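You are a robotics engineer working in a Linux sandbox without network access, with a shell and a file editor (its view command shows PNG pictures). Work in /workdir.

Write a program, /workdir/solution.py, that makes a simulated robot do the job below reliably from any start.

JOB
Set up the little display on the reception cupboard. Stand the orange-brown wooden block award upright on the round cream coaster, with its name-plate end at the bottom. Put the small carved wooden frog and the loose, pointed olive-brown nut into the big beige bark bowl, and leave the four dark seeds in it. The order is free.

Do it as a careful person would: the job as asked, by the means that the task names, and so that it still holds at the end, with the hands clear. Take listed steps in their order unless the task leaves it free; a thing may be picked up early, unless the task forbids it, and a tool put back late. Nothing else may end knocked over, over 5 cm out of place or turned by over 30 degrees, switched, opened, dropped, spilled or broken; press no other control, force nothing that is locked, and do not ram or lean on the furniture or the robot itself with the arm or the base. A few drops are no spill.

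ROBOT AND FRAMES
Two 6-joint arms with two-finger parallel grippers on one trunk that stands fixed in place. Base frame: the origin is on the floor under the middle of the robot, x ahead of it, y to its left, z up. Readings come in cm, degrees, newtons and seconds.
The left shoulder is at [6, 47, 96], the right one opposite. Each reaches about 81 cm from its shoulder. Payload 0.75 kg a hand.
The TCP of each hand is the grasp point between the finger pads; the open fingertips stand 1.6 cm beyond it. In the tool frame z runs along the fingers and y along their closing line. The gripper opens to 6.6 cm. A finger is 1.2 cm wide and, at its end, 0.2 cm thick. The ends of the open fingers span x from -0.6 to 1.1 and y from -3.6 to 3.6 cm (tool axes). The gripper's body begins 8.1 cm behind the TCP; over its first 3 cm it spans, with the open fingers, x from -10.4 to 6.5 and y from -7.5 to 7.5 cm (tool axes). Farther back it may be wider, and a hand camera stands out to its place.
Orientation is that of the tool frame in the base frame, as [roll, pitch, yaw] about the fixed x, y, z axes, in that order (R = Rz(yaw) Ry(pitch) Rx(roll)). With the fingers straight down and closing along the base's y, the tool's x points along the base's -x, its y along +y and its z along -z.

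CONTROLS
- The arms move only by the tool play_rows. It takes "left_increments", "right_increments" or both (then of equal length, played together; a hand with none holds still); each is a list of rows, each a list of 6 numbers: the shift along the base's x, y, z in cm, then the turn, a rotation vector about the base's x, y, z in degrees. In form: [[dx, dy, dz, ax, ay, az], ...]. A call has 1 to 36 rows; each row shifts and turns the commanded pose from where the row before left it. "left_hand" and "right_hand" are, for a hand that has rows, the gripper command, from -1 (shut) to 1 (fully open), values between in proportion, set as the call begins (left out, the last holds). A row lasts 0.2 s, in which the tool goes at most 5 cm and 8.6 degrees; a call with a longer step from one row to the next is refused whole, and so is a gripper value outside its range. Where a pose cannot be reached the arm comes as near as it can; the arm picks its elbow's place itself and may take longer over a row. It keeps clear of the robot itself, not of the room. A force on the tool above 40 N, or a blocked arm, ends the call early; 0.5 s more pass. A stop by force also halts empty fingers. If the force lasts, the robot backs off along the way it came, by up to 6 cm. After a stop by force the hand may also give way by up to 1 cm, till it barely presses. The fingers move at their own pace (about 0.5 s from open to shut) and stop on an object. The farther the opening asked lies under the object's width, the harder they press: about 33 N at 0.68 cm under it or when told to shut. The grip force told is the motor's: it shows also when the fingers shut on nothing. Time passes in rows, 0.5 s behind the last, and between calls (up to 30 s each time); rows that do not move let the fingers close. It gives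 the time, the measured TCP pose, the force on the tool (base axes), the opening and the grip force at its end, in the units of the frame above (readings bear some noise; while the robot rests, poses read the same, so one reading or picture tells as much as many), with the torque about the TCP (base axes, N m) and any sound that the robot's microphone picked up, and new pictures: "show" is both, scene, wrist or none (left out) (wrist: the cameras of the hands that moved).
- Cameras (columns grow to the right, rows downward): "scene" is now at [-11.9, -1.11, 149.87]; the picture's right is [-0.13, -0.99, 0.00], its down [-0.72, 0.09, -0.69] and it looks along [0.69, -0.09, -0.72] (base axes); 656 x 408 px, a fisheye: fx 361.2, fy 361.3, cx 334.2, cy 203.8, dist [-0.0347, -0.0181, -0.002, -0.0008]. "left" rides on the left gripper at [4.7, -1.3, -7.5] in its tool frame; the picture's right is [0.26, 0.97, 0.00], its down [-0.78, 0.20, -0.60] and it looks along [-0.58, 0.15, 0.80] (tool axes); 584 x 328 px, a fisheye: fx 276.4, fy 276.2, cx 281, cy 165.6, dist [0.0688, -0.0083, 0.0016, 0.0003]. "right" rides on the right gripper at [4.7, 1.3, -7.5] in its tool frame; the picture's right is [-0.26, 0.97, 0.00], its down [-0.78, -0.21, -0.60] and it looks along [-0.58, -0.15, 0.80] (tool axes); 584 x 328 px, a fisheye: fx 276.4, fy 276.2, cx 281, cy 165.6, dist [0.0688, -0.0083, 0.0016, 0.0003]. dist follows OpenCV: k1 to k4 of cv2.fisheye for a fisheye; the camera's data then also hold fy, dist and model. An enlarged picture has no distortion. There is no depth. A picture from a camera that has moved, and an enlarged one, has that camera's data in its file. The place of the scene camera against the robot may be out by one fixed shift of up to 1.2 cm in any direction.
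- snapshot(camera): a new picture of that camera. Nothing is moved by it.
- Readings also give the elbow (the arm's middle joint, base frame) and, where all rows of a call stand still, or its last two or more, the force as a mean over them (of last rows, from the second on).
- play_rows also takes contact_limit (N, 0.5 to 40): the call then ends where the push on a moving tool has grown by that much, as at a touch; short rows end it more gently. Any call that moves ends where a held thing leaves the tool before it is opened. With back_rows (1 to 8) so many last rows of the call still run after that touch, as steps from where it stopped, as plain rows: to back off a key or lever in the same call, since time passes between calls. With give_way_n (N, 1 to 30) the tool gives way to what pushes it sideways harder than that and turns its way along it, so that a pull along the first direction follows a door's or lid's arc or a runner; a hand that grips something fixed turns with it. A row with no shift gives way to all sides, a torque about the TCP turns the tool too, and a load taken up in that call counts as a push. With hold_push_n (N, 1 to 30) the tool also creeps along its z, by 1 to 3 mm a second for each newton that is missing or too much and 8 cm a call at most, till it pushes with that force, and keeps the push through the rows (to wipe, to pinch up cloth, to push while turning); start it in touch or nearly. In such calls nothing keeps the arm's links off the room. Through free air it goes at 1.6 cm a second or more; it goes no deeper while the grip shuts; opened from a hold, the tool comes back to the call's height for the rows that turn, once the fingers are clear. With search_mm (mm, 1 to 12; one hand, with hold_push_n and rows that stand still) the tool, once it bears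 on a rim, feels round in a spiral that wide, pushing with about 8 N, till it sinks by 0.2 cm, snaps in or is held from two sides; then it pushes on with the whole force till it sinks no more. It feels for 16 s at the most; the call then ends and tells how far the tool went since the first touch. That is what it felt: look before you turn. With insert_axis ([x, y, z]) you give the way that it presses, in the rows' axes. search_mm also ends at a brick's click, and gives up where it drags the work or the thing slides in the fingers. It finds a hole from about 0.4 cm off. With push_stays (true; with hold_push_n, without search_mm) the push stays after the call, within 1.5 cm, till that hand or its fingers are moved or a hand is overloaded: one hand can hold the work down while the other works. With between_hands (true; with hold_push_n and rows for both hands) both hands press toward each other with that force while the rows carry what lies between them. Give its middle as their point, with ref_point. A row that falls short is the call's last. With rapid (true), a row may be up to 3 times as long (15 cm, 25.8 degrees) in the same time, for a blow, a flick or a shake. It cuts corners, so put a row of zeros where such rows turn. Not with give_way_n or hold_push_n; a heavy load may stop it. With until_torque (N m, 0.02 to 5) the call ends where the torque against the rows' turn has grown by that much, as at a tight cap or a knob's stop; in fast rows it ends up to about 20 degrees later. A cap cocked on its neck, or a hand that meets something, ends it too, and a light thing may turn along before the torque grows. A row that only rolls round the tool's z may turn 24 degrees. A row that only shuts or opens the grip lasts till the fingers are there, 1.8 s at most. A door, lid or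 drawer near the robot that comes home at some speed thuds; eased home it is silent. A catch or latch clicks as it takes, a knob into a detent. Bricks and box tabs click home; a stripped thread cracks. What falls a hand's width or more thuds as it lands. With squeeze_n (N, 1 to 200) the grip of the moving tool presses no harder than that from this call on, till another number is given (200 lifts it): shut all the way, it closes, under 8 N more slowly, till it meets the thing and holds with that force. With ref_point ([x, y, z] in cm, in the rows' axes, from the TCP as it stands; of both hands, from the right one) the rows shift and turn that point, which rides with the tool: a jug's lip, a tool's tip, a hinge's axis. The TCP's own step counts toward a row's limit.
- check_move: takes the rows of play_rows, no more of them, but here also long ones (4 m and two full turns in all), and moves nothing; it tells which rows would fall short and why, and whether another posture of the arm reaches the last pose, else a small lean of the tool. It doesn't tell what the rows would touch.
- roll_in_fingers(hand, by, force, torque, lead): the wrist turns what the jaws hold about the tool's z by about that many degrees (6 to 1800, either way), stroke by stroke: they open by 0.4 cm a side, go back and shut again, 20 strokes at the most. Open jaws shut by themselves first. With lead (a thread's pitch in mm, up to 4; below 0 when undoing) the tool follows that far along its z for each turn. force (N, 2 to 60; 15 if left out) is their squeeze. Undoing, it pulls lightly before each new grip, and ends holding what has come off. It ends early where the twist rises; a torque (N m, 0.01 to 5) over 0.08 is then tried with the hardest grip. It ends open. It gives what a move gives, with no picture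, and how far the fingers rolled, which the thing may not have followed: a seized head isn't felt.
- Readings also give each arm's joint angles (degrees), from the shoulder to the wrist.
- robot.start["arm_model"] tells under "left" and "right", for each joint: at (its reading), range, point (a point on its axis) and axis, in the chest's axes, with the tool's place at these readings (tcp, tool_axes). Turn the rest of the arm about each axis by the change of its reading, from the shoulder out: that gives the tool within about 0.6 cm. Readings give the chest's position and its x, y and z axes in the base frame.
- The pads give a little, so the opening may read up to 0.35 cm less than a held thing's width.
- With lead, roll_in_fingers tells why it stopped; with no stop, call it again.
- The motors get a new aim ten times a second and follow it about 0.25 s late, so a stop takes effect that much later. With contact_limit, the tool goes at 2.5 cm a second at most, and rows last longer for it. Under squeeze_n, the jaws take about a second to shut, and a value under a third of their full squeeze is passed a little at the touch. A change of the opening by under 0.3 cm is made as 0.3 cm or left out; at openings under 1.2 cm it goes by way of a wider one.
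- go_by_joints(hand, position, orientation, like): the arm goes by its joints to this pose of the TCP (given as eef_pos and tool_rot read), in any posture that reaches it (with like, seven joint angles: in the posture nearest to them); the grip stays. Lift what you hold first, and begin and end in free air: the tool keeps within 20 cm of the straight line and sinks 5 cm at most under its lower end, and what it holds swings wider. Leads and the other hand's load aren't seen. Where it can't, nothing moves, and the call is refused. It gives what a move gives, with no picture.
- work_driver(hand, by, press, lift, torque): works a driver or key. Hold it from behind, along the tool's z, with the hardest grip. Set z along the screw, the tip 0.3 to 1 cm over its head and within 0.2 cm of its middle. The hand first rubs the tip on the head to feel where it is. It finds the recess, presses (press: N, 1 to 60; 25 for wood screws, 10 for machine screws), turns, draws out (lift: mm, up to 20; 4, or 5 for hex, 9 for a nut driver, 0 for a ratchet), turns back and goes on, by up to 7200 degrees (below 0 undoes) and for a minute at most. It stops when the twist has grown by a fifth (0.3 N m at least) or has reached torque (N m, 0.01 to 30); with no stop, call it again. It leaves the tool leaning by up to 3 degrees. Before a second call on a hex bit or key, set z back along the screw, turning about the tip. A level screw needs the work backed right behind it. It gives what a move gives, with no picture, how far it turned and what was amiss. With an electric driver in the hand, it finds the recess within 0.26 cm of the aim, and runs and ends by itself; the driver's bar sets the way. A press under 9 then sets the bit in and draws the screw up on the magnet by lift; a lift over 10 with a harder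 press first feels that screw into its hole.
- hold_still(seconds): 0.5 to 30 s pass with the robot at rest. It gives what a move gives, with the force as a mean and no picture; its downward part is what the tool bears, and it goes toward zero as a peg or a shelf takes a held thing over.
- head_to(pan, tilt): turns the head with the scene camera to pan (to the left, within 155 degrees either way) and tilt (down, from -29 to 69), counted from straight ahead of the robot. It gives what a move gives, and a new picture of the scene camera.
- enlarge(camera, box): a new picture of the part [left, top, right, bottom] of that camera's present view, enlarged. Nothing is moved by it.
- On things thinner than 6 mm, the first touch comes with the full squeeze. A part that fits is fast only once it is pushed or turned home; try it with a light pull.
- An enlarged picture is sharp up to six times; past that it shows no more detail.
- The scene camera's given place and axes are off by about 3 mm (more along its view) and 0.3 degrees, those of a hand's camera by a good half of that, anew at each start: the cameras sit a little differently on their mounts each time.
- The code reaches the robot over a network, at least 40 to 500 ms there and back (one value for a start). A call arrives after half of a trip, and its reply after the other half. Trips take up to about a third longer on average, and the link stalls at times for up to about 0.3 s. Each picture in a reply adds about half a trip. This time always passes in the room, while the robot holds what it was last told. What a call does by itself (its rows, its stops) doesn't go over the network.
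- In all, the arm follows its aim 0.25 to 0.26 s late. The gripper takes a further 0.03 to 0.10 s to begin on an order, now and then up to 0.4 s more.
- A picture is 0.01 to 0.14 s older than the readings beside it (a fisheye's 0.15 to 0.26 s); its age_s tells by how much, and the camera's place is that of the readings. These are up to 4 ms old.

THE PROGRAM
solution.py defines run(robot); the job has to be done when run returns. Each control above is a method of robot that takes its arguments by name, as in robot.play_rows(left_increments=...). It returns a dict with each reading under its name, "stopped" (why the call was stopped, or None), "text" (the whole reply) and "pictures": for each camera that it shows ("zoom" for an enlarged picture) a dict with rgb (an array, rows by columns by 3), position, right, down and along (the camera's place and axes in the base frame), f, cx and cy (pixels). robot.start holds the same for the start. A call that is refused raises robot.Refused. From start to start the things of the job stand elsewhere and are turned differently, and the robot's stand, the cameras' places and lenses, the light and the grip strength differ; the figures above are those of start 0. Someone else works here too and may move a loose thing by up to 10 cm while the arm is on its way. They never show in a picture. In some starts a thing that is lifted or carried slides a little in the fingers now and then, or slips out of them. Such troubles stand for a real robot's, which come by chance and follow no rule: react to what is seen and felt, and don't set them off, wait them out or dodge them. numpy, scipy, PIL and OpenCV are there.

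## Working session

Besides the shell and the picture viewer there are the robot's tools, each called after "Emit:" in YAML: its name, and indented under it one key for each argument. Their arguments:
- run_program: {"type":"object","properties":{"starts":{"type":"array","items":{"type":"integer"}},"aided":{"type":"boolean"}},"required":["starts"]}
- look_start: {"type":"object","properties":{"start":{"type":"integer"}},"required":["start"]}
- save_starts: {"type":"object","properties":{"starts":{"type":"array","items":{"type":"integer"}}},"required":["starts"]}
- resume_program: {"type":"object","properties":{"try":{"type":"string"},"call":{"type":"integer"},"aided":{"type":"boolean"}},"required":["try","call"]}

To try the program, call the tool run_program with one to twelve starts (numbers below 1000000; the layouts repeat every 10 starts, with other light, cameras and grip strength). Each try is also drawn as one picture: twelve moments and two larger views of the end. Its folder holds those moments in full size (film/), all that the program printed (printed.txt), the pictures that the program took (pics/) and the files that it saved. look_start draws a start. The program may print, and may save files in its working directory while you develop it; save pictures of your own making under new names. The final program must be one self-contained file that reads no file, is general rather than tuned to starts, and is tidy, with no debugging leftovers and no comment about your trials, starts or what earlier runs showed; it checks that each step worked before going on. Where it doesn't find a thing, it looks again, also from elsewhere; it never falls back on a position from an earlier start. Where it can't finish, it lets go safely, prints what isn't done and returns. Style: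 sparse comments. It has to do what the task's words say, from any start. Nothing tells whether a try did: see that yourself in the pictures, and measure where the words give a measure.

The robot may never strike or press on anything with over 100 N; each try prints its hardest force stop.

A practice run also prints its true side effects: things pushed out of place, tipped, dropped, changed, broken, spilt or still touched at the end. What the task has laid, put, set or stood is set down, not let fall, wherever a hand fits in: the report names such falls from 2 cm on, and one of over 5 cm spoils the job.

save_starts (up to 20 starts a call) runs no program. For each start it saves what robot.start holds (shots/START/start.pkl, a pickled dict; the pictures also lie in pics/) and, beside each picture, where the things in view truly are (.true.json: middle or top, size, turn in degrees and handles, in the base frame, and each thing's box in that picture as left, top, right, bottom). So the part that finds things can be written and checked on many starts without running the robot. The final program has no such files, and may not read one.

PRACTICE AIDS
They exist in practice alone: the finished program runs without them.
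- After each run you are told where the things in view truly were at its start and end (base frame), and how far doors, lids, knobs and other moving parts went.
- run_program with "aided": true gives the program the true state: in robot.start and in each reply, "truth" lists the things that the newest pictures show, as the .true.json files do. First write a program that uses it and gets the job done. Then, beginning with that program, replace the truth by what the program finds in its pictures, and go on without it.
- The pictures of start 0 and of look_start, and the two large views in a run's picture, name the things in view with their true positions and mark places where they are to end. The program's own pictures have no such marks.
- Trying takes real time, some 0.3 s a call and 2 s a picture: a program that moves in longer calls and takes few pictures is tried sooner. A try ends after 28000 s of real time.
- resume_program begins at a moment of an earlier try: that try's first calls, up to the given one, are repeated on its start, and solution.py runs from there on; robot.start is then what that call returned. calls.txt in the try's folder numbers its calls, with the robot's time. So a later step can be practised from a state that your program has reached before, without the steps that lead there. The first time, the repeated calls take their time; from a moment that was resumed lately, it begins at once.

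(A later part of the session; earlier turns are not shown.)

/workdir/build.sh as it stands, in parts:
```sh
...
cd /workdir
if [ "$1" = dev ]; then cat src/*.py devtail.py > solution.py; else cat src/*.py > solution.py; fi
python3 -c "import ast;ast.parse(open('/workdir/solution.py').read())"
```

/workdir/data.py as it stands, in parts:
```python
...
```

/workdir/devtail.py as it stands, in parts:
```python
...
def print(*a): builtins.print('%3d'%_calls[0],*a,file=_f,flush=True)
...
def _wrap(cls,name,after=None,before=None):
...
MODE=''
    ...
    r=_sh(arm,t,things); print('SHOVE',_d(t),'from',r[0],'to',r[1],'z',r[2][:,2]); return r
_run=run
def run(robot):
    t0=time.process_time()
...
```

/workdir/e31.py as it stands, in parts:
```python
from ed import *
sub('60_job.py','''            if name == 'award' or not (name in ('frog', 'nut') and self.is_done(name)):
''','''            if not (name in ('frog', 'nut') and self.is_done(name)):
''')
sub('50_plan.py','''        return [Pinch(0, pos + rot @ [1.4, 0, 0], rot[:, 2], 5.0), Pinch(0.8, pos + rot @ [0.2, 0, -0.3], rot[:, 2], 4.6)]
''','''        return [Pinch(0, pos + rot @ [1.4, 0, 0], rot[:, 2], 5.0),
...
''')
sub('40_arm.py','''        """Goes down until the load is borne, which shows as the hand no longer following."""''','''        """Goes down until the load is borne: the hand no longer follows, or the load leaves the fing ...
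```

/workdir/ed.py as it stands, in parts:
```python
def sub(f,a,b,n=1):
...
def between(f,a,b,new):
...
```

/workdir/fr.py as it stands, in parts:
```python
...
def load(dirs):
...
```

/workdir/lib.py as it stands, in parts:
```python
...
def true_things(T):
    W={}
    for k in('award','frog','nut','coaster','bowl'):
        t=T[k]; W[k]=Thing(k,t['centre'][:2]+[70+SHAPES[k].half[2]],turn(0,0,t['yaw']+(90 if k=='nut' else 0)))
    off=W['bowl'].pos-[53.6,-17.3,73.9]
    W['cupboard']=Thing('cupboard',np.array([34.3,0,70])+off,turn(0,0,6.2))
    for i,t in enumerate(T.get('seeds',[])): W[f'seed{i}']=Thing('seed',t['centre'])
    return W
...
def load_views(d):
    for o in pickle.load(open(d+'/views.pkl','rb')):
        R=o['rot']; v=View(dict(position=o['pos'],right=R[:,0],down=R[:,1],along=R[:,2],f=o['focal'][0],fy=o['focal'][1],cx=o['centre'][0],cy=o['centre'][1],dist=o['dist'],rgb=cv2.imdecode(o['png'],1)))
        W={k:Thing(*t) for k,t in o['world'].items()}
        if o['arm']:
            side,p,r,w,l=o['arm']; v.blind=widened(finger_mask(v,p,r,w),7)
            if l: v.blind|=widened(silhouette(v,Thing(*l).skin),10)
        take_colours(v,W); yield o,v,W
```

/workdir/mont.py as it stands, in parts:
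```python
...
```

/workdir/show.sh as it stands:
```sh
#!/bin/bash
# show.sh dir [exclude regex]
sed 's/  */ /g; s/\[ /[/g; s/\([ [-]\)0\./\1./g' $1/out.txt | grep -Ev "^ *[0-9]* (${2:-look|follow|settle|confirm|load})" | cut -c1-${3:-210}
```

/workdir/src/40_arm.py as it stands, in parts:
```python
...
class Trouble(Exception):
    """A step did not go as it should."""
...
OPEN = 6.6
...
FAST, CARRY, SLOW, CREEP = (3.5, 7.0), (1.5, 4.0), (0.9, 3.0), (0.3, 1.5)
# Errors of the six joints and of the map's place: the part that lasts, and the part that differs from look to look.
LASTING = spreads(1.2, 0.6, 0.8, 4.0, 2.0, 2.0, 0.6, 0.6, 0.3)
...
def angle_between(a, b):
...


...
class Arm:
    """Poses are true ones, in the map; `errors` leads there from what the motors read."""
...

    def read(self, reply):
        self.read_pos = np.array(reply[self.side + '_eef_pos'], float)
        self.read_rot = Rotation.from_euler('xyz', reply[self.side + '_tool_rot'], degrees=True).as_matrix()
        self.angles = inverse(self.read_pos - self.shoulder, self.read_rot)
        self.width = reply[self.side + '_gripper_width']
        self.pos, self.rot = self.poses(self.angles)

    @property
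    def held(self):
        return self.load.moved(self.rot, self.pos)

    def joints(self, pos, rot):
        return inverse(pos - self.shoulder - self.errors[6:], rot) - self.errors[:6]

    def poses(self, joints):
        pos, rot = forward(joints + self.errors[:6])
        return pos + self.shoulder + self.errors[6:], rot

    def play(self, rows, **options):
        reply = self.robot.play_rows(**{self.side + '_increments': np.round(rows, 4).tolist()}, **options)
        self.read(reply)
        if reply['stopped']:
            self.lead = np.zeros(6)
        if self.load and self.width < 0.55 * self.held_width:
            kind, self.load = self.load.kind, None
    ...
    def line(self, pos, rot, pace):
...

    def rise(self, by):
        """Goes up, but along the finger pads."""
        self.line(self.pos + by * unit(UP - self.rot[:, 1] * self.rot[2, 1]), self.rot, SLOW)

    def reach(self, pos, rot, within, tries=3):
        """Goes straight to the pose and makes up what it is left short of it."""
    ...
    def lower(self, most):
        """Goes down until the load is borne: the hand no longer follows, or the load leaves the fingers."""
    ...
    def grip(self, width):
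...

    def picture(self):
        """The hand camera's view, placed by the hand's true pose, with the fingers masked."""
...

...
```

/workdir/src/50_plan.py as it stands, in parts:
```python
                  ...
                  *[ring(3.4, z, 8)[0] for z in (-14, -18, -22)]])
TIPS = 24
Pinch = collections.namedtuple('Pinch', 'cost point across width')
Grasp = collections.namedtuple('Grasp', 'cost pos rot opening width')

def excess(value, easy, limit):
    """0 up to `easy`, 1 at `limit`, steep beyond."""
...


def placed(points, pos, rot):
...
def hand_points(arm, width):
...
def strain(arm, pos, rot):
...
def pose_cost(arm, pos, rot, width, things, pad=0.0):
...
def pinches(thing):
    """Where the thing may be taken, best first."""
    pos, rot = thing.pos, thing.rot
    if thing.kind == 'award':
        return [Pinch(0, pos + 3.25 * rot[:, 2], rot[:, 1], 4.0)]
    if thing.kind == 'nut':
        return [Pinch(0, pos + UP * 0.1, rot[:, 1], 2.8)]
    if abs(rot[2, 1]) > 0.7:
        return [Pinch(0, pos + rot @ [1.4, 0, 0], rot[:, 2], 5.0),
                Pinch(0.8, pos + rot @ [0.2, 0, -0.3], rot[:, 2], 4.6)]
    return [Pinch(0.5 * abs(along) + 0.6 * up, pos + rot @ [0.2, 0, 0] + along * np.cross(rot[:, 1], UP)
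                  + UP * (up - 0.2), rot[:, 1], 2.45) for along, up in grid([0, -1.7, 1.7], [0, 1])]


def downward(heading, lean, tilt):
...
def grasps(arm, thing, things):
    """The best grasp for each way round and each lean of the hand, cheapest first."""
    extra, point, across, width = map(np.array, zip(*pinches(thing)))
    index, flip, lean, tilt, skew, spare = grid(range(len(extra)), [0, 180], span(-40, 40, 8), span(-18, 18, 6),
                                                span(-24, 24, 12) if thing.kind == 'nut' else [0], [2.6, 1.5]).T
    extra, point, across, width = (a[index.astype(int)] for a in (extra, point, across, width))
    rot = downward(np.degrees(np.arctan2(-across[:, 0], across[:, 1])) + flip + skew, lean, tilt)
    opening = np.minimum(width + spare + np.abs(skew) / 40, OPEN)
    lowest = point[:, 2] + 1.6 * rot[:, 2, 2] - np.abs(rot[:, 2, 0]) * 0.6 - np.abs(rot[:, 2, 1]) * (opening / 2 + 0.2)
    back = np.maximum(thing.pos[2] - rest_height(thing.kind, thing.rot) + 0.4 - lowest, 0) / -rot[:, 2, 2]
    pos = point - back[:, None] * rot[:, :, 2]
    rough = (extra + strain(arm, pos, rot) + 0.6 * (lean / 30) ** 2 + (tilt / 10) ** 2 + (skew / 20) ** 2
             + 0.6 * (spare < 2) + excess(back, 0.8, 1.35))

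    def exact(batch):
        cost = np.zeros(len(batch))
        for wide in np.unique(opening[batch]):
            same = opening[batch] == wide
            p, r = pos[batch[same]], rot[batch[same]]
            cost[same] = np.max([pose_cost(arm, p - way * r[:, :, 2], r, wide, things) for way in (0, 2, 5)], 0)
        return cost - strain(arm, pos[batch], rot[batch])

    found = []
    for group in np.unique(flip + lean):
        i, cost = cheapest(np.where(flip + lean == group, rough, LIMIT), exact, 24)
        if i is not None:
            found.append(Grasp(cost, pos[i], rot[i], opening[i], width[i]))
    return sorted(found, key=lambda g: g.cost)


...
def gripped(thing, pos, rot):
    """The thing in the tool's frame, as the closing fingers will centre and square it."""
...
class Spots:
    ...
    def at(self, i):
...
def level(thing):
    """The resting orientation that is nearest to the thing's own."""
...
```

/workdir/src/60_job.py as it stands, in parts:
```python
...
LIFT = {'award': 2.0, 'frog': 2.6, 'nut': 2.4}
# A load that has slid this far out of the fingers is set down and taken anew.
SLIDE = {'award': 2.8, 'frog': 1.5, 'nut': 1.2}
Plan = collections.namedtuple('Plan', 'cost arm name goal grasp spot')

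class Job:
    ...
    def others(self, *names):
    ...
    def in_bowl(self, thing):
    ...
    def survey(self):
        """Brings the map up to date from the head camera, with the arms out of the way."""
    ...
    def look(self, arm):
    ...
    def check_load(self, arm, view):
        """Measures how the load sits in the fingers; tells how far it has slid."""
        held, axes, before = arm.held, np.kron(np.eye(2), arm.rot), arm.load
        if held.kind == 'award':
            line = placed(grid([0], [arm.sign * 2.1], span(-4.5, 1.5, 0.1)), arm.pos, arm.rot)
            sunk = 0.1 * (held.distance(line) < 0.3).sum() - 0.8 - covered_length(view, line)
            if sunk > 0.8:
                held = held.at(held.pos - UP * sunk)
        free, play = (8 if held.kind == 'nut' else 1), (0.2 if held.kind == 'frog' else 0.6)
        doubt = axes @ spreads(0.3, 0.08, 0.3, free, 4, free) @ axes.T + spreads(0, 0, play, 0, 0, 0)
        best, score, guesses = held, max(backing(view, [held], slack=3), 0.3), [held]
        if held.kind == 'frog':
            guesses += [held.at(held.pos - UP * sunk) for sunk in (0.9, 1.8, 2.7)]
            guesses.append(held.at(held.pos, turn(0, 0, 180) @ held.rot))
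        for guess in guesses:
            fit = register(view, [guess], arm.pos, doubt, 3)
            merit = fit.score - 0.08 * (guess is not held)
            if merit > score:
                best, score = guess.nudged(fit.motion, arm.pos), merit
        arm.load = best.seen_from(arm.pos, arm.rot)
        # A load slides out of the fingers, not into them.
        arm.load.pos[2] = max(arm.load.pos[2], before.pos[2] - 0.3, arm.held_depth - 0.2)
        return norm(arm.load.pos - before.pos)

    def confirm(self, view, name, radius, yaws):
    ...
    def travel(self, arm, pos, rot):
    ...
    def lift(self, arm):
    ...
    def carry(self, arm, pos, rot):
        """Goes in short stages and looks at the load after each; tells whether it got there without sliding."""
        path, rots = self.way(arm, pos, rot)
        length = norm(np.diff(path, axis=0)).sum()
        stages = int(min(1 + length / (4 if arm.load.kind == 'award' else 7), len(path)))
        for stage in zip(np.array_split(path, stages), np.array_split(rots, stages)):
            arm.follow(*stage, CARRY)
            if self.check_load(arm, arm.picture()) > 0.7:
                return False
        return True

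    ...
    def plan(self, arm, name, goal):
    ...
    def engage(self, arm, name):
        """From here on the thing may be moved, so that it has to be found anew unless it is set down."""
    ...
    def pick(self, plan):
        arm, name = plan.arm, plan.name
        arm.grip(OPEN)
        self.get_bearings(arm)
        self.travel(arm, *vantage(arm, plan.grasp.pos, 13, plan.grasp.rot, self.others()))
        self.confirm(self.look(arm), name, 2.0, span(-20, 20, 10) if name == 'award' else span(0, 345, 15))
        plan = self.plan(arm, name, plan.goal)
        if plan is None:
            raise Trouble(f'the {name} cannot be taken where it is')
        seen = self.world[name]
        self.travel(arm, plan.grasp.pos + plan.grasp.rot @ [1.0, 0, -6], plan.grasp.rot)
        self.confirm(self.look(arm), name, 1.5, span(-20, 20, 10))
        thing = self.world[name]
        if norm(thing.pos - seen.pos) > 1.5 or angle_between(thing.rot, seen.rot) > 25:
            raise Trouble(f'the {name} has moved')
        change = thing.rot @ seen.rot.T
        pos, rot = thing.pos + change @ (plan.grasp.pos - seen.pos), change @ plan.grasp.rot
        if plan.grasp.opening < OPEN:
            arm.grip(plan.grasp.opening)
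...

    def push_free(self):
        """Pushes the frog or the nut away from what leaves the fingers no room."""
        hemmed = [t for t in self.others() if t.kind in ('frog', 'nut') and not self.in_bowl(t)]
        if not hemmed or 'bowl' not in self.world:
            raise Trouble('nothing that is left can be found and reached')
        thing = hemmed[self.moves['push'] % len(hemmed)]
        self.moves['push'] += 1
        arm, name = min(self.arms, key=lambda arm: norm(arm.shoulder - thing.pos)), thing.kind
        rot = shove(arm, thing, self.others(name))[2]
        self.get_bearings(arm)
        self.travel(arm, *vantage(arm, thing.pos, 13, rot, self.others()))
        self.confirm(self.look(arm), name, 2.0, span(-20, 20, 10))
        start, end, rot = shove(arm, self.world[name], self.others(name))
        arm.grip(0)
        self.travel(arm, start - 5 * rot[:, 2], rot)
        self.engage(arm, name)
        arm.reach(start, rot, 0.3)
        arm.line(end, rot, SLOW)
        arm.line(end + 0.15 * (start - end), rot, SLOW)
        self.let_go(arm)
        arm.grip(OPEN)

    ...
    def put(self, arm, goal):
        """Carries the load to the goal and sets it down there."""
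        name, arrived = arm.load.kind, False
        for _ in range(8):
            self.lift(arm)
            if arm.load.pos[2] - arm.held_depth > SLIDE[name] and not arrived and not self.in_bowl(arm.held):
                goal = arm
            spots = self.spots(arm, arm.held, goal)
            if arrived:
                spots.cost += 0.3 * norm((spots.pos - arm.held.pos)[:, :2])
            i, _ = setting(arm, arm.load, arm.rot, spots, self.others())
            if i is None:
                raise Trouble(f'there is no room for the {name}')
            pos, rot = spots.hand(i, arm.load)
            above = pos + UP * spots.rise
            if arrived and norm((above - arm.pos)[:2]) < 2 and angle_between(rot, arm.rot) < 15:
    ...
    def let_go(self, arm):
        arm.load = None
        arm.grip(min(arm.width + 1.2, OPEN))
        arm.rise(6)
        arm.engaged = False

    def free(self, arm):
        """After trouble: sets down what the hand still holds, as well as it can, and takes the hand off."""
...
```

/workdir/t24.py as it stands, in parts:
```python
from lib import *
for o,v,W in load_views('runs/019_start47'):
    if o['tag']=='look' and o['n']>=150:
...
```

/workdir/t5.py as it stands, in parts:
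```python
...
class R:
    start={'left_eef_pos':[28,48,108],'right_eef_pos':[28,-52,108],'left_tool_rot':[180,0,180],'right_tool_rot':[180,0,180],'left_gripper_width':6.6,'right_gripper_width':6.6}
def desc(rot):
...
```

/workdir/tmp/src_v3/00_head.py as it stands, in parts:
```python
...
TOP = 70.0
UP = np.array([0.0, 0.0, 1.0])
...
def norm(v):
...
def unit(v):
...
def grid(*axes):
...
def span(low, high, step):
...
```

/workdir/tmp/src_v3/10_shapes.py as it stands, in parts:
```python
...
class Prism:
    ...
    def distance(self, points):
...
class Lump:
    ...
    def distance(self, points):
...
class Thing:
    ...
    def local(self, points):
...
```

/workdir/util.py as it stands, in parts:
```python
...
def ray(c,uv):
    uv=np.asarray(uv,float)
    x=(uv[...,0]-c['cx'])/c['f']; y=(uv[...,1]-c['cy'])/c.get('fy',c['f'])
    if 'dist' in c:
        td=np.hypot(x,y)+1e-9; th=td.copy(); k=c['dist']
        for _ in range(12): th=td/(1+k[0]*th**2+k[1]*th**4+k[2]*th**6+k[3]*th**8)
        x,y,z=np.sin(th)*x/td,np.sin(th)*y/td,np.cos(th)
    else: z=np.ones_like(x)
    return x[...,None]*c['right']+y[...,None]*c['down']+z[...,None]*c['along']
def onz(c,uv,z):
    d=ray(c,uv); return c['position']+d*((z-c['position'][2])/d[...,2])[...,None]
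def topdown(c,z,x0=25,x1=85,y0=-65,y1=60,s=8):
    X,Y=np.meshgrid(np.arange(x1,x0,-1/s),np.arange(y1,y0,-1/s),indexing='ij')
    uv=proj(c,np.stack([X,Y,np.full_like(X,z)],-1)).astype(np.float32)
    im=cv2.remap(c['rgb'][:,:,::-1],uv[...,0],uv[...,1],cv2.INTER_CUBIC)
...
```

View /workdir/tmp/m.png

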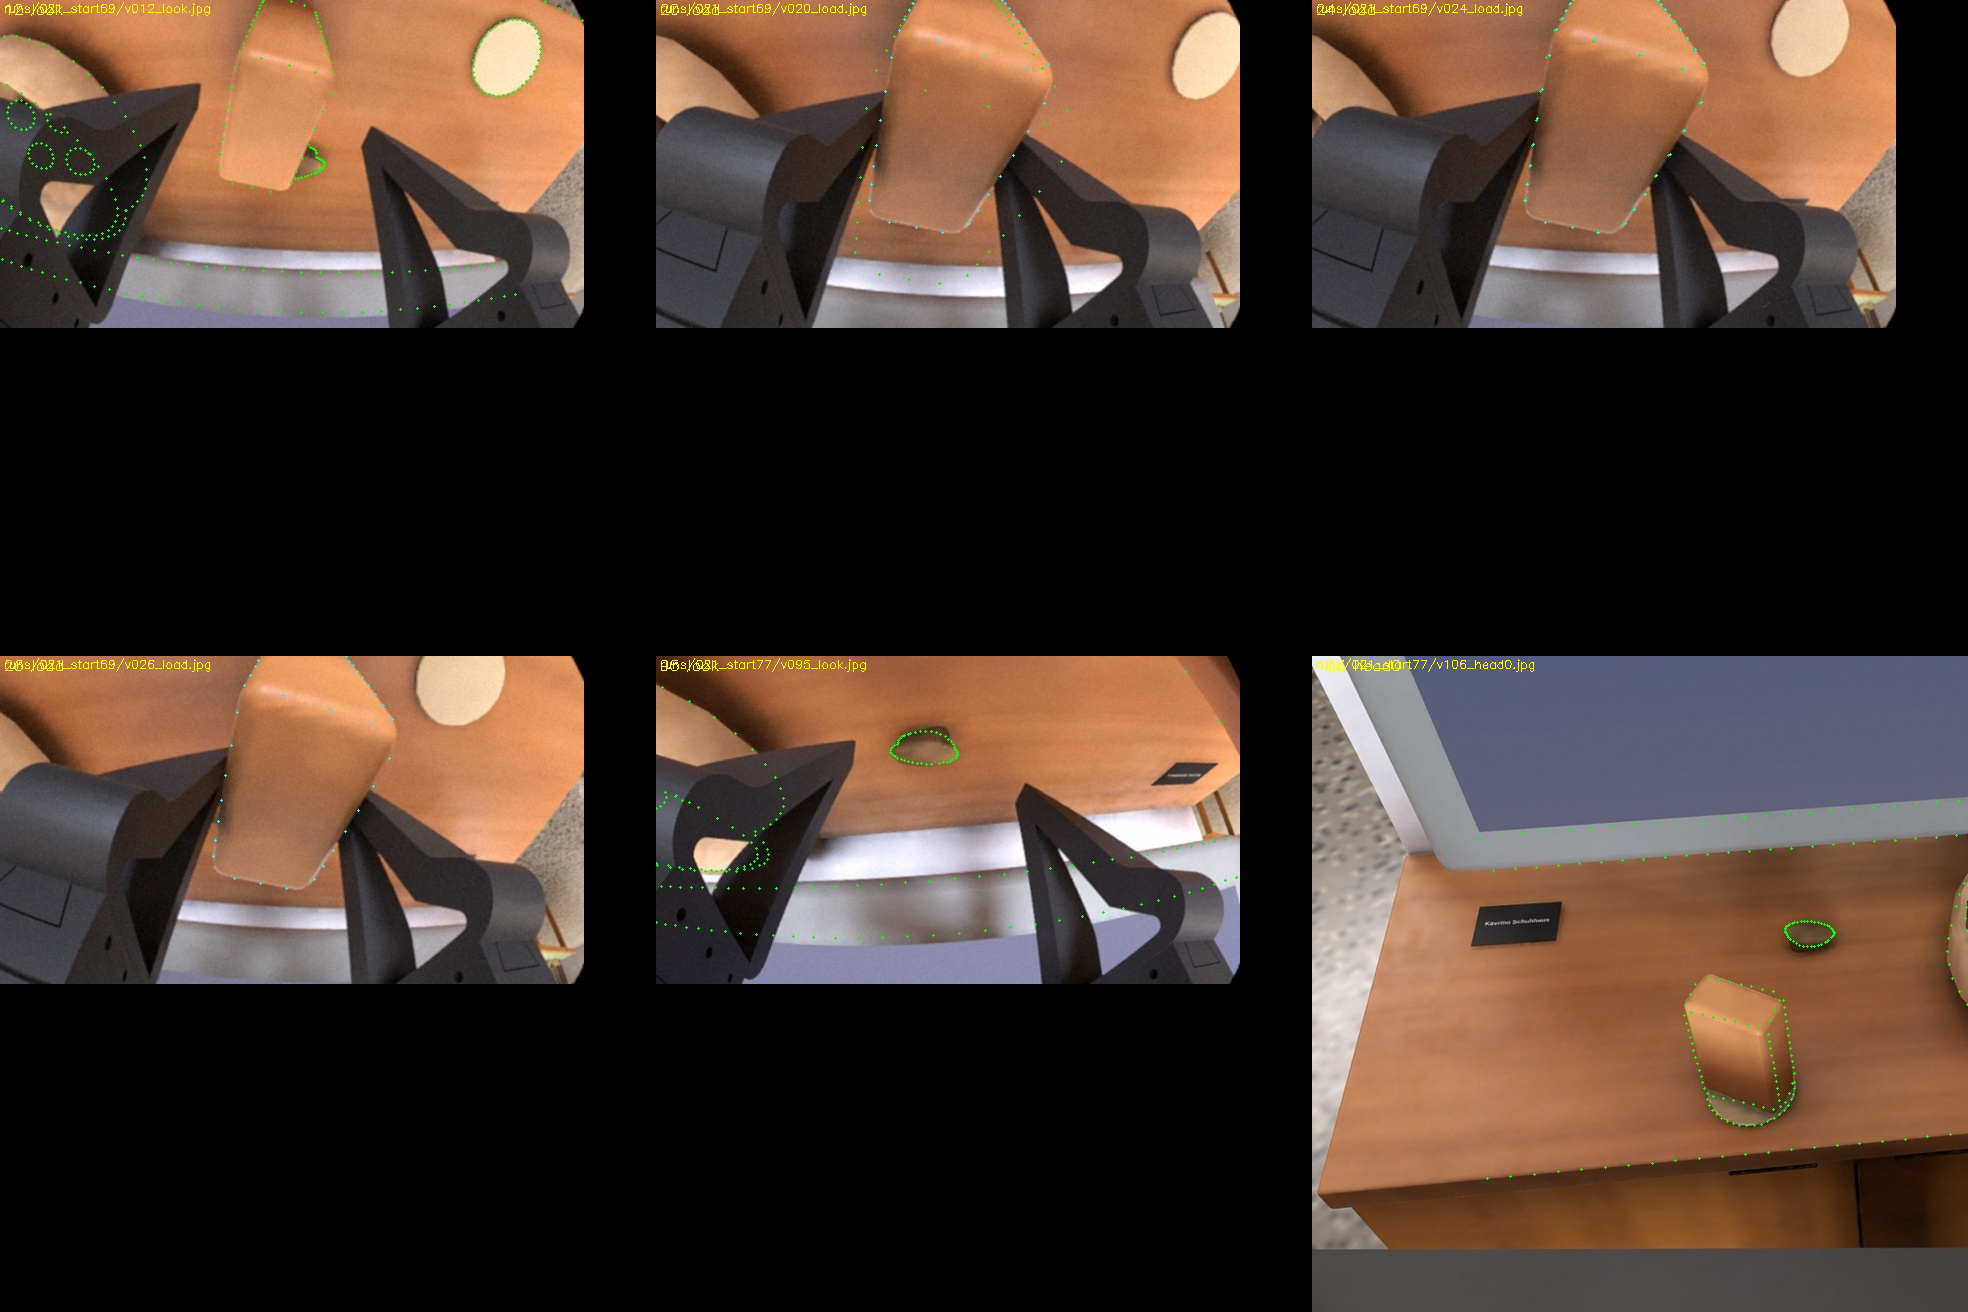

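```bash
cd /workdir; cat t5.py | head -50; cat > t25.py <<'E'
from lib import *
class R: start={f'{s}_{k}':v for s,y in(('left',48),('right',-52)) for k,v in(('eef_pos',[28,y,108]),('tool_rot',[180,0,180]),('gripper_width',6.6))}
for d,n in(('021_start77',93),('021_start77',106),('020_start67',92),('019_start47',101),('019_start47',114)):
    o=[o for o in pickle.load(open('runs/'+d+'/views.pkl','rb')) if o['n']==n][0]
    W={k:Thing(*t) for k,t in o['world'].items()}
    arm=Arm(R,'left'); nut=W['nut']; things=[t for k,t in W.items() if k!='nut']
    print(d,n,nut.pos,round(nut.yaw),W['cupboard'].local(nut.pos))
    for sk in(0,24,36,48,60,90):
        flip,lean,tilt,skew=grid([0,180],span(-48,48,8),span(-18,18,6),[-sk,sk]).T
        across=nut.rot[:,1]; rot=downward(np.degrees(np.arctan2(-across[0],across[1]))+flip+skew,lean,tilt)
        op=min(2.8+2.6+sk/40,6.6); point=nut.pos+UP*.1
        lowest=point[2]+1.6*rot[:,2,2]-np.abs(rot[:,2,0])*.6-np.abs(rot[:,2,1])*(op/2+.2)
        back=np.maximum(70.4-lowest,0)/-rot[:,2,2]; pos=point-back[:,None]*rot[:,:,2]
        base=.6*(lean/30)**2+(tilt/10)**2+excess(back,.8,1.35)
        c=base+np.max([pose_cost(arm,pos-w*rot[:,:,2],rot,op,things) for w in(0,2,5)],0)
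        i=np.argmin(c); P=placed(hand_points(arm,op),pos[i],rot[i])
        print('  skew',skew[i],'flip',flip[i],'lean',lean[i],'tilt',tilt[i],'cost %.1f'%c[i],'back %.1f strain %.1f'%(back[i],strain(arm,pos[i:i+1],rot[i:i+1])[0]),{t.kind:round(float(t.distance(P).min()),1) for t in things if t.kind in('award','cupboard','bowl')})
E
python3 t25.py
```

```text
from lib import *
from data import logs
import time
class R:
    start={'left_eef_pos':[28,48,108],'right_eef_pos':[28,-52,108],'left_tool_rot':[180,0,180],'right_tool_rot':[180,0,180],'left_gripper_width':6.6,'right_gripper_width':6.6}
def desc(rot):
    return 'lean%3.0f tilt%3.0f'%(np.degrees(np.arcsin(rot[2,0])),np.degrees(np.arcsin(rot[2,1])))
def setp(a,p,r): a.pos=p; a.rot=r
Arm.wrist=lambda a,p,r:p-HAND*r[:,2]-a.shoulder
def go(j,a,p,r):
    w=route(a,(a.pos,a.rot),(p,r),a.load,a.width,j.others())
    if w is None: raise Trouble('no way')
    P,Rr=w; L=norm(np.diff(np.vstack([a.pos,P]),axis=0)).sum()-norm(p-a.pos); setp(a,p,r); return '%.0f'%L
for r,T,P,S in logs():
    j=Job(R); j.clutter=np.zeros((0,3)); j.world=true_things(T); print(r[-2:])
    for n in range(7):
        t0=time.process_time()
        if not j.undone(): break
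        p=j.next_plan()
        if p is None: print('  NO PLAN',j.undone()); break
        a=p.arm; g=p.grasp; th=j.world[p.name]; load=gripped(th,g.pos,g.rot); rot=p.spot.rot@load.rot.T; pos=p.spot.pos-rot@load.pos
        line='  %s %s->%s c%.1f g%.1f %s o%.1f d%.1f -> %s d%.1f yaw%.0f'%(a.side[0],p.name,getattr(p.goal,'side',p.goal),p.cost,g.cost,desc(g.rot),g.opening,norm(a.wrist(g.pos,g.rot)),p.spot.pos[:2].round(0),norm(a.wrist(pos,rot)),angle_between(rot,g.rot))
        if p.goal=='bowl':
            H=placed(hand_points(a,g.width+1),pos,rot)
            line+=' r%.1f wall %.1f/%.1f seed %.1f/%.1f'%(norm((p.spot.pos-j.world['bowl'].pos)[:2]),j.world['bowl'].distance(H).min(),j.world['bowl'].distance(p.spot.skin).min(),min(t.distance(H).min() for t in j.others() if t.kind=='seed'),min(t.distance(p.spot.skin).min() for t in j.others() if t.kind=='seed'))
        line+=' det'
        try:
            a.width=6.6
            line+=' '+go(j,a,*vantage(a,g.pos,13,g.rot,j.others())); a.located=True
            line+=' '+go(j,a,g.pos+g.rot@[1,0,-6],g.rot)
            setp(a,g.pos+UP*LIFT[p.name],g.rot); a.load=load; a.width=g.width; j.world.pop(p.name)
            line+=' '+go(j,a,pos+UP*(7.9 if p.goal=='bowl' else 1.5),rot)
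            a.load=None; j.world[p.name]=p.spot; setp(a,pos+UP*6,rot); a.width+=1.2
            line+=' '+go(j,a,*vantage(a,p.spot.pos+UP*(4 if p.name=='award' else 0),12,a.rot,j.others()))
            line+=' '+go(j,a,PARKED[a.side],DOWN)
        except Trouble as e: line+=' !! '+str(e); a.load=None; j.world[p.name]=p.spot; setp(a,PARKED[a.side],DOWN)
        j.moves[p.name]+=1
        if p.cost>2.2 or p.name=='frog' or '!!' in line: print(line,'%.0fs'%(time.process_time()-t0))
021_start77 93 [55.57  7.   71.2 ] -99 [21.71  4.66  1.2 ]
  skew 0.0 flip 180.0 lean 0.0 tilt -18.0 cost 20.8 back 1.6 strain 1.7 {'cupboard': 1.1, 'bowl': 6.7, 'award': 4.1}
  skew 24.0 flip 0.0 lean -48.0 tilt 6.0 cost 14.4 back 1.3 strain 0.0 {'cupboard': 0.6, 'bowl': 9.2, 'award': 2.9}
  skew 36.0 flip 0.0 lean -32.0 tilt 6.0 cost 8.0 back 1.3 strain 0.1 {'cupboard': 0.9, 'bowl': 8.6, 'award': 3.7}
  skew 48.0 flip 0.0 lean -24.0 tilt 6.0 cost 2.1 back 1.2 strain 0.0 {'cupboard': 1.5, 'bowl': 7.3, 'award': 5.5}
  skew 60.0 flip 0.0 lean -32.0 tilt 0.0 cost 1.3 back 0.9 strain 0.2 {'cupboard': 1.9, 'bowl': 7.2, 'award': 4.2}
  skew 90.0 flip 0.0 lean -32.0 tilt 0.0 cost 0.9 back 0.9 strain 0.0 {'cupboard': 2.1, 'bowl': 5.5, 'award': 3.5}
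021_start77 106 [57.5   9.64 71.2 ] -97 [23.92  7.07  1.2 ]
  skew 0.0 flip 0.0 lean 0.0 tilt 18.0 cost 59.5 back 1.6 strain 1.5 {'cupboard': -1.1, 'bowl': 6.6, 'award': 5.3}
  skew 24.0 flip 0.0 lean -48.0 tilt 12.0 cost 39.5 back 1.6 strain 0.2 {'cupboard': -0.1, 'bowl': 11.8, 'award': 3.3}
  skew 36.0 flip 0.0 lean -48.0 tilt 6.0 cost 15.8 back 1.3 strain 0.6 {'cupboard': 0.5, 'bowl': 11.2, 'award': 3.5}
  skew 48.0 flip 0.0 lean -48.0 tilt 0.0 cost 4.6 back 0.9 strain 2.1 {'cupboard': 1.3, 'bowl': 10.6, 'award': 3.5}
  skew -60.0 flip 0.0 lean 32.0 tilt 6.0 cost 2.7 back 1.3 strain 0.9 {'cupboard': 3.3, 'bowl': 5.8, 'award': 3.1}
  skew 90.0 flip 0.0 lean -40.0 tilt 0.0 cost 1.4 back 0.9 strain 0.0 {'cupboard': 2.0, 'bowl': 7.7, 'award': 1.8}
020_start67 92 [56.19  6.88 71.2 ] -100 [21.78  4.55  1.2 ]
  skew 0.0 flip 0.0 lean 0.0 tilt 18.0 cost 28.3 back 1.6 strain 7.7 {'cupboard': 1.0, 'bowl': 5.4, 'award': 4.6}
  skew 24.0 flip 0.0 lean -48.0 tilt 6.0 cost 17.3 back 1.3 strain 0.0 {'cupboard': 0.5, 'bowl': 9.2, 'award': 2.9}
  skew 36.0 flip 0.0 lean -40.0 tilt 6.0 cost 6.6 back 1.3 strain 0.7 {'cupboard': 1.2, 'bowl': 8.6, 'award': 3.1}
  skew 48.0 flip 0.0 lean -32.0 tilt 6.0 cost 2.3 back 1.3 strain 0.2 {'cupboard': 2.0, 'bowl': 7.7, 'award': 4.2}
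  skew 60.0 flip 0.0 lean -32.0 tilt 0.0 cost 1.3 back 0.9 strain 0.2 {'cupboard': 1.8, 'bowl': 7.2, 'award': 4.1}
  skew 90.0 flip 0.0 lean -32.0 tilt 0.0 cost 1.0 back 0.9 strain 0.1 {'cupboard': 2.0, 'bowl': 5.5, 'award': 4.0}
019_start47 101 [56.52  6.75 71.2 ] -98 [21.6   4.49  1.2 ]
  skew 0.0 flip 180.0 lean 8.0 tilt -18.0 cost 28.6 back 1.7 strain 0.9 {'cupboard': 0.8, 'bowl': 8.4, 'award': 4.1}
  skew 24.0 flip 0.0 lean -48.0 tilt 6.0 cost 13.3 back 1.3 strain 0.0 {'cupboard': 0.6, 'bowl': 9.1, 'award': 2.7}
  skew 36.0 flip 0.0 lean -32.0 tilt 6.0 cost 5.5 back 1.3 strain 0.0 {'cupboard': 1.0, 'bowl': 8.5, 'award': 4.4}
  skew 48.0 flip 0.0 lean -32.0 tilt 0.0 cost 1.9 back 0.9 strain 0.0 {'cupboard': 1.2, 'bowl': 7.9, 'award': 4.6}
  skew 60.0 flip 0.0 lean -32.0 tilt 0.0 cost 1.1 back 0.9 strain 0.1 {'cupboard': 2.0, 'bowl': 7.2, 'award': 3.8}
  skew 90.0 flip 0.0 lean -32.0 tilt 0.0 cost 1.0 back 0.9 strain 0.2 {'cupboard': 2.3, 'bowl': 5.4, 'award': 4.1}
019_start47 114 [55.4   1.48 71.2 ] -108 [19.92 -0.64  1.2 ]
  skew 0.0 flip 0.0 lean -24.0 tilt 18.0 cost 37.1 back 1.8 strain 5.4 {'cupboard': 1.0, 'bowl': 5.0, 'award': 5.2}
  skew 24.0 flip 0.0 lean -48.0 tilt 6.0 cost 7.9 back 1.3 strain 0.9 {'cupboard': 1.0, 'bowl': 4.5, 'award': 4.4}
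  skew 36.0 flip 0.0 lean -40.0 tilt 6.0 cost 2.7 back 1.3 strain 0.3 {'cupboard': 2.0, 'bowl': 3.8, 'award': 4.1}
  skew 48.0 flip 0.0 lean -40.0 tilt 0.0 cost 1.6 back 0.9 strain 0.4 {'cupboard': 2.3, 'bowl': 3.1, 'award': 4.0}
  skew 60.0 flip 0.0 lean -32.0 tilt 0.0 cost 1.4 back 0.9 strain 0.6 {'cupboard': 3.1, 'bowl': 2.6, 'award': 5.5}
  skew 90.0 flip 0.0 lean -40.0 tilt 0.0 cost 1.7 back 0.9 strain 0.5 {'cupboard': 5.7, 'bowl': 1.0, 'award': 3.0}
```

```bash
cd /workdir; cp -r src tmp/src_v4; cat > e32.py <<'E'
from ed import *
sub('50_plan.py','''pos + 3.25 * rot[:, 2]''','''pos + 2.25 * rot[:, 2]''')
sub('50_plan.py','''span(-24, 24, 12) if thing.kind == 'nut' else [0], [2.6, 1.5]).T''','''SKEWS if thing.kind == 'nut' else [0], [2.6, 1.5]).T''')
sub('50_plan.py','''TIPS = 24
''','''TIPS = 24
SKEWS = span(-48, 48, 12)
''')
sub('60_job.py','''SLIDE = {'award': 2.8,''','''SLIDE = {'award': 0.8,''')
sub('60_job.py','''span(-4.5, 1.5, 0.1)''','''span(-5.5, 1.5, 0.1)''')
sub('60_job.py','''            if self.check_load(arm, arm.picture()) > 0.7:
                return False
''','''            if self.check_load(arm, arm.picture()) > 0.7 or (arm.load.kind == 'award' and arm.has_slid):
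                return False
''')
between('60_job.py','''        seen = self.world[name]
''','''    def push_free''','''        seen, standoff = self.world[name], (7 if name == 'award' else 6)
        self.travel(arm, plan.grasp.pos + plan.grasp.rot @ [1.0, 0, -standoff], plan.grasp.rot)
        self.confirm(self.look(arm), name, 1.5, span(-20, 20, 10))
        thing = self.world[name]
        if norm(thing.pos - seen.pos) > 1.5 or angle_between(thing.rot, seen.rot) > 25:
            raise Trouble(f'the {name} has moved')
        change = thing.rot @ seen.rot.T
        pos, rot = thing.pos + change @ (plan.grasp.pos - seen.pos), change @ plan.grasp.rot
        if plan.grasp.opening < OPEN:
            arm.grip(plan.grasp.opening)
        self.engage(arm, name)
        clear = 2.2 - ((thing.skin - pos) @ rot[:, 2]).min()
        arm.reach(pos - min(clear, standoff - 1.2) * rot[:, 2], rot, 0.25)
        arm.reach(pos - 0.8 * rot[:, 2], rot, 0.2)
        arm.reach(pos, rot, 0.25, 1)
        arm.goal = plan.goal
        self.take(arm, thing, plan.grasp.width, plan.grasp.opening - 0.8)

    def take(self, arm, thing, width, widest):
        """Shuts the fingers on the thing between them and lifts it."""
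        arm.grip(0)
        if arm.width < 0.5:
            self.missed.append(thing)
        if not width - 1.0 < arm.width < widest:
            raise Trouble(f'the fingers closed to {arm.width:.1f} cm, not on the {thing.kind}')
        arm.load = gripped(thing, arm.pos, arm.rot)
        arm.held_width, arm.held_depth = min(arm.width, width), arm.load.pos[2]
        self.lift(arm)
        self.check_load(arm, arm.picture())

    def reseat(self, arm):
        """Stands the award where it is and takes it deeper; the fingers stay close, so that it cannot topple."""
        arm.lower(4.0)
        held, arm.load = arm.held, None
        height = held.shape.half[2]
        award = held.at(np.r_[(held.pos - height * held.rot[:, 2])[:2], TOP + height], level(held))
        _, point, _, width = pinches(award)[0]
        arm.grip(width + 1.2)
        arm.reach(arm.pos + (point[2] - arm.pos[2]) * arm.upward, arm.rot, 0.3, 2)
        self.take(arm, award, width, width + 0.7)

''')
sub('60_job.py','''        for _ in range(8):
            self.lift(arm)
            if arm.load.pos[2] - arm.held_depth > SLIDE[name] and not arrived and not self.in_bowl(arm.held):
                goal = arm
''','''        for _ in range(12):
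            if arm.has_slid and name == 'award':
                self.reseat(arm)
                arrived = False
                continue
            if arm.has_slid and not arrived and not self.in_bowl(arm.held):
                goal = arm
            self.lift(arm)
''')
sub('60_job.py','''        arm.rise(6)''','''        arm.rise(7.5)''')
sub('60_job.py','''# A load that has slid this far out of the fingers is set down and taken anew.
SLIDE = {'award': 0.8, 'frog': 1.5, 'nut': 1.2}
''','')
sub('40_arm.py','''# Errors of the six joints''','''# A load that has slid this far out of the fingers is set down and taken anew.
SLIDE = {'award': 0.8, 'frog': 1.5, 'nut': 1.2}
# Errors of the six joints''')
sub('40_arm.py','''    def joints(self, pos, rot):''','''    @property
    def has_slid(self):
        return self.load.pos[2] - self.held_depth > SLIDE[self.load.kind]

    @property
    def upward(self):
        """Up, but along the finger pads."""
        return unit(UP - self.rot[:, 1] * self.rot[2, 1])

    def joints(self, pos, rot):''')
sub('40_arm.py','''        """Goes up, but along the finger pads."""
        self.line(self.pos + by * unit(UP - self.rot[:, 1] * self.rot[2, 1]), self.rot, SLOW)''','''        self.line(self.pos + by * self.upward, self.rot, SLOW)''')
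sub('devtail.py','''_run=run
''','''_wrap(Job,'reseat',lambda s,r,b,arm:print('RESEAT done',b,'->',arm.pos,'load',arm.load.pos,'held',arm.held.pos,_T.get('award',{}).get('centre'),_T.get('award',{}).get('tilt')),lambda s,arm:arm.pos)
def _skewtest(j):
    global SKEWS
    j.survey(); arm=j.arms[0]
    for k,sk in enumerate([48,-48,60,-60,90,36,-36,48,-48]):
        try:
            SKEWS=[sk]; j.free(arm); j.survey()
            g=_grasps(arm,j.world['nut'],j.others('nut'))
            if not g: print('no grasp',sk); continue
            t=_T['nut']; print('TEST skew',sk,'before',t['centre'],t['yaw'],t['tilt'])
            p=j.plan(arm,'nut',arm); j.pick(p)
            t=_T['nut']; a=np.degrees(np.arctan2(arm.rot[1,1],arm.rot[0,1]))
            print('TEST lifted',t['centre'],t['yaw'],t['tilt'],'w',arm.width,'skew now %.0f'%((t['yaw']-a+90)%180-90),'believed %.0f'%((arm.held.yaw-90-a+90)%180-90),'off',(np.array(t['centre'])-arm.pos)@arm.rot)
            j.put(arm,arm)
        except Trouble as e: print(e)
_grasps=grasps
if MODE=='skew':
    Job.run=_skewtest
    def grasps(arm,thing,things):
        global LIMIT
        LIMIT=12+(SKEWS[0]/20)**2
        r=[g._replace(cost=g.cost-(SKEWS[0]/20)**2) for g in _grasps(arm,thing,things)]; LIMIT=12
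        return r
    _grasps2=_grasps
_run=run
''')
sub('devtail.py',"g=_grasps(arm,j.world['nut']","g=grasps(arm,j.world['nut']")
sub('devtail.py',"MODE=''","MODE='skew'")
E
python3 e32.py; ./build.sh dev; python3 -c "import solution"
```

```text
(no output)
```

Emit:
run_program:
  starts: [1,4]
  aided: true

```text
start 1: the program ran to its end; ended at 562 s after 279 calls; force stops 0; side effects: none; picture: runs/022_start1/film.png
truly, at the start (base frame, cm): gum block award middle [42.1, -0.8, 76.2], turned -147.0 degrees; coaster middle [38.5, 20.4, 70.2], turned -169.0 degrees; wooden frog middle [44.4, -34.9, 72.5], turned -135.0 degrees; paperbark bowl middle [53.6, -17.3, 73.9], turned -135.0 degrees; bunya nut middle [44.0, 29.5, 71.2], turned 107.0 degrees; black bean seed middle [50.5, -14.1, 72.5], turned 75.0 degrees; black bean seed middle [50.4, -20.5, 72.5], turned -135.0 degrees; black bean seed middle [56.8, -14.2, 72.5], turned 5.0 degrees; black bean seed middle [56.8, -20.5, 72.5], turned -65.0 degrees
truly, at the end (base frame, cm): gum block award middle [42.1, -0.8, 76.2], turned -147.0 degrees; coaster middle [38.5, 20.4, 70.2], turned -169.0 degrees; wooden frog middle [44.4, -34.9, 72.5], turned -135.0 degrees; paperbark bowl middle [53.6, -17.3, 73.9], turned -135.0 degrees; bunya nut middle [48.6, 30.7, 71.2], turned 132.0 degrees; business card middle [60.2, 40.0, 70.1], turned -85.0 degrees; black bean seed middle [50.5, -14.1, 72.5], turned 75.0 degrees; black bean seed middle [56.8, -14.2, 72.5], turned 5.0 degrees
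truly, parts that move: map cupboard door turns from 0 (shut) to 100 (open) degrees: 0 at the start, 0 to 0 on the way, 0 at the end

start 4: the program ran to its end; ended at 504 s after 302 calls; force stops 1, the hardest at 40 N; side effects: none; picture: runs/022_start4/film.png
truly, at the start (base frame, cm): gum block award middle [43.1, -0.8, 76.2], turned 93.0 degrees; coaster middle [43.2, 23.1, 70.2], turned -65.0 degrees; wooden frog middle [44.4, -34.9, 72.5], turned -135.0 degrees; paperbark bowl middle [53.6, -17.3, 73.9], turned -135.0 degrees; bunya nut middle [49.9, 14.2, 71.2], turned -57.0 degrees; black bean seed middle [50.5, -20.5, 72.5], turned -135.0 degrees; black bean seed middle [50.5, -14.1, 72.5], turned 75.0 degrees; black bean seed middle [56.8, -20.5, 72.5], turned -65.0 degrees; black bean seed middle [56.8, -14.2, 72.5], turned 5.0 degrees; screen standby key middle [66.6, -44.4, 81.8], slid to -0.0 (shut 0.0, open 0.3)
truly, at the end (base frame, cm): gum block award middle [43.1, -0.8, 76.2], turned 93.0 degrees; coaster middle [43.2, 23.1, 70.2], turned -65.0 degrees; wooden frog middle [44.4, -34.9, 72.5], turned -135.0 degrees; paperbark bowl middle [53.6, -17.3, 73.9], turned -135.0 degrees; bunya nut middle [41.8, 35.5, 71.2], turned -11.0 degrees; business card middle [60.2, 40.0, 70.1], turned -85.0 degrees
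truly, parts that move: screen standby key slides from 0 (shut) to 3 (open) mm: -0 at the start, -0 to -0 on the way, -0 at the end; map cupboard door turns from 0 (shut) to 100 (open) degrees: 0 at the start, 0 to 0 on the way, 0 at the end
```

```bash
cd /workdir; for d in runs/022_*; do echo == $d; ./show.sh $d 'look|follow|settle|confirm|load|lower|SURVEY' 190; done
```

```text
== runs/022_start1
 7 TEST skew 48 before [44.0, 29.5, 71.2] 107.0 0
 7 PLAN left nut left c0.2 g0.0 lean0 tilt0 o6.6 [42.2 30.5 71.2]
 18 shut 2.5 hand moved [. -.1 . ]
 20 TEST lifted [44.2, 29.8, 74.0] 136.0 15 w 2.5 skew now -13 believed -6 off [-.6 -.6 .7]
 40 TEST skew -48 before [45.8, 30.5, 71.2] 137.0 0
 40 PLAN left nut left c0.1 g0.0 lean-8 tilt-0 o6.6 [44.7 30.8 71.2]
 49 shut 3.65 hand moved [.1 -.1 -. ]
 51 SLID nut d [-.2 -.1 .5] [2.4 4.4 -16.7] w 3.65 at [45.8 30.5 73.5] sc0.56 true [46.2, 30.3, 73.9] 1
 51 TEST lifted [46.2, 30.3, 73.9] 136.0 1 w 3.65 skew now 46 believed 21 off [-.7 -.3 1. ]
 70 TEST skew 60 before [44.3, 30.5, 71.2] 86.0 0
 70 PLAN left nut left c0.1 g0.0 lean0 tilt0 o6.6 [44.7 30.8 71.2]
 79 shut 2.54 hand moved [.3 -.1 . ]
 81 TEST lifted [44.9, 30.9, 73.9] 128.0 2 w 2.54 skew now -11 believed -13 off [-.8 -.6 .8]
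102 TEST skew -60 before [48.8, 31.2, 71.2] 163.0 0
102 PLAN left nut left c0.3 g0.2 lean-16 tilt0 o6.6 [47.2 31. 71.2]
111 shut 3.78 hand moved [.1 . . ]
113 TEST lifted [49.2, 31.0, 73.9] 155.0 3 w 3.74 skew now 50 believed 21 off [-.5 -.4 1. ]
132 TEST skew 90 before [48.3, 30.9, 71.2] 148.0 0
132 PLAN left nut left c0.2 g0.2 lean-8 tilt0 o6.6 [47.2 31. 71.2]
141 shut 4.8 hand moved [.1 -.1 . ]
143 TEST lifted [48.7, 30.6, 73.8] 148.0 1 w 4.8 skew now 85 believed 40 off [-.8 . 1.1]
160 TEST skew 36 before [48.5, 31.7, 71.2] 126.0 0
160 PLAN left nut left c0.2 g0.0 lean0 tilt0 o6.3 [47.2 31. 71.2]
170 shut 2.9 hand moved [.2 . -. ]
172 TEST lifted [49.0, 31.5, 73.9] 132.0 2 w 2.9 skew now -26 believed -20 off [-.2 -1. .7]
193 TEST skew -36 before [48.2, 30.7, 71.2] 134.0 0
193 PLAN left nut left c0.4 g0.3 lean-16 tilt0 o6.3 [47.2 31. 71.2]
203 shut 2.42 hand moved [.2 . -. ]
205 SLID nut d [.8 .1 -.1] [-.3 .1 4.2] w 2.42 at [46.6 30.9 73.7] sc0.84 true [47.5, 30.4, 73.9] 1
205 TEST lifted [47.5, 30.4, 73.9] 98.0 1 w 2.42 skew now 1 believed -2 off [.2 -.5 .8]
223 TEST skew 48 before [48.5, 30.7, 71.2] 119.0 0
223 PLAN left nut left c0.2 g0.0 lean0 tilt0 o6.6 [47.2 31. 71.2]
233 shut 2.58 hand moved [-.1 .1 -.1]
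235 TEST lifted [48.8, 31.5, 73.8] 157.0 9 w 2.58 skew now -7 believed -9 off [-.7 -.8 .7]
252 TEST skew -48 before [48.7, 30.9, 71.2] 160.0 0
252 PLAN left nut left c0.2 g0.2 lean-16 tilt-0 o6.6 [47.2 31. 71.2]
262 shut 2.42 hand moved [. -.1 -. ]
264 SLID nut d [.9 . -.1] [1.9 2.1 7.3] w 2.42 at [47. 30.8 73.6] sc0.82 true [48.1, 30.4, 73.8] 1
264 TEST lifted [48.1, 30.4, 73.8] 112.0 1 w 2.42 skew now 1 believed -2 off [.2 -.7 .9]
279 END clock 561 cpu 69
== runs/022_start4
 7 TEST skew 48 before [49.9, 14.2, 71.2] -57.0 0
 7 PLAN left nut left c0.6 g0.0 lean0 tilt0 o6.6 [44.6 33.2 71.2]
 18 shut 2.46 hand moved [-. . -.1]
 20 TEST lifted [49.9, 14.4, 73.6] -17.0 8 w 2.46 skew now -6 believed -7 off [-.1 -.1 .6]
 41 TEST skew -48 before [44.8, 33.3, 71.2] -16.0 0
 41 PLAN left nut left c0.1 g0.0 lean-8 tilt0 o6.6 [44.6 33.2 71.2]
 50 shut 2.33 hand moved [.1 -. -. ]
 52 TEST lifted [45.9, 33.5, 74.1] -66.0 4 w 2.33 skew now 3 believed -2 off [-.8 -.1 .7]
 69 TEST skew 60 before [44.8, 33.5, 71.2] -48.0 0
 69 PLAN left nut left c0.2 g0.0 lean0 tilt0 o6.6 [44.6 33.2 71.2]
 78 shut 2.52 hand moved [.1 -.1 . ]
 80 TEST lifted [45.2, 32.8, 73.8] .0 5 w 2.52 skew now -7 believed -13 off [-.4 -.1 .7]
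 98 TEST skew -60 before [44.0, 33.1, 71.2] .0 0
 98 PLAN left nut left c0.1 g0.0 lean0 tilt0 o6.6 [44.6 33.2 71.2]
107 shut 2.33 hand moved [. -.1 -. ]
109 SLID nut d [1. -.1 .1] [5.6 1.4 5.2] w 2.33 at [43.6 32.5 73.8] sc0.53 true [42.9, 32.2, 74.2] 11
109 TEST lifted [42.9, 32.2, 74.2] -54.0 11 w 2.33 skew now 11 believed 5 off [1.6 -. .4]
129 TEST skew 90 before [42.0, 35.3, 71.2] -55.0 0
129 PLAN left nut left c0.1 g0.0 lean0 tilt0 o6.6 [41.9 35.4 71.2]
139 shut 4.79 hand moved [.1 -.1 -. ]
141 TEST lifted [42.3, 35.3, 73.8] -54.0 1 w 4.79 skew now -85 believed 32 off [.1 -. .7]
161 TEST skew 36 before [42.1, 35.5, 71.2] -54.0 0
161 PLAN left nut left c0.1 g0.0 lean0 tilt0 o6.3 [41.9 35.4 71.2]
171 shut 2.56 hand moved [.1 -.1 . ]
173 TEST lifted [42.6, 35.6, 74.0] -31.0 4 w 2.56 skew now -12 believed -11 off [-.5 -.1 .8]
184 STOP 312.3 stopped in row 6 (left hand): the force on the tool passed its limit at 40 N (the readings
184 the left arm was stopped: stopped in row 6 (left hand): the force on the tool passed its limit at 40 N (the readings are from after the stop); the commanded pose is now the measured one
202 TEST skew -36 before [41.9, 35.6, 71.2] -29.0 0
202 PLAN left nut left c0.0 g0.0 lean0 tilt0 o6.3 [41.9 35.4 71.2]
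212 shut 2.46 hand moved [-. -. -.1]
214 SLID nut d [-.4 -.2 -.2] [8.8 -2. 1.3] w 2.46 at [42.9 35.4 74. ] sc0.70 true [43.1, 35.7, 73.8] 3
214 TEST lifted [43.1, 35.7, 73.8] -67.0 3 w 2.46 skew now 1 believed 1 off [-.7 -.1 .8]
233 TEST skew 48 before [42.1, 35.7, 71.2] -67.0 0
233 PLAN left nut left c0.1 g0.0 lean0 tilt0 o6.6 [41.9 35.4 71.2]
242 shut 2.48 hand moved [.1 . . ]
244 TEST lifted [42.7, 36.2, 74.1] -36.0 8 w 2.48 skew now -16 believed -14 off [-.7 -.1 .7]
262 TEST skew -48 before [41.9, 35.7, 71.2] -35.0 0
262 PLAN left nut left c0.0 g0.0 lean0 tilt0 o6.6 [41.9 35.4 71.2]
271 shut 2.48 hand moved [. .1 -.1]
273 SLID nut d [-.6 -.1 -.2] [5.1 3.9 9.2] w 2.48 at [42.9 35.5 74.1] sc0.48 true [43.1, 35.7, 74.0] 6
273 TEST lifted [43.1, 35.7, 74.0] -102.0 6 w 2.48 skew now -14 believed -4 off [-.7 .1 .6]
302 END clock 503 cpu 70
```

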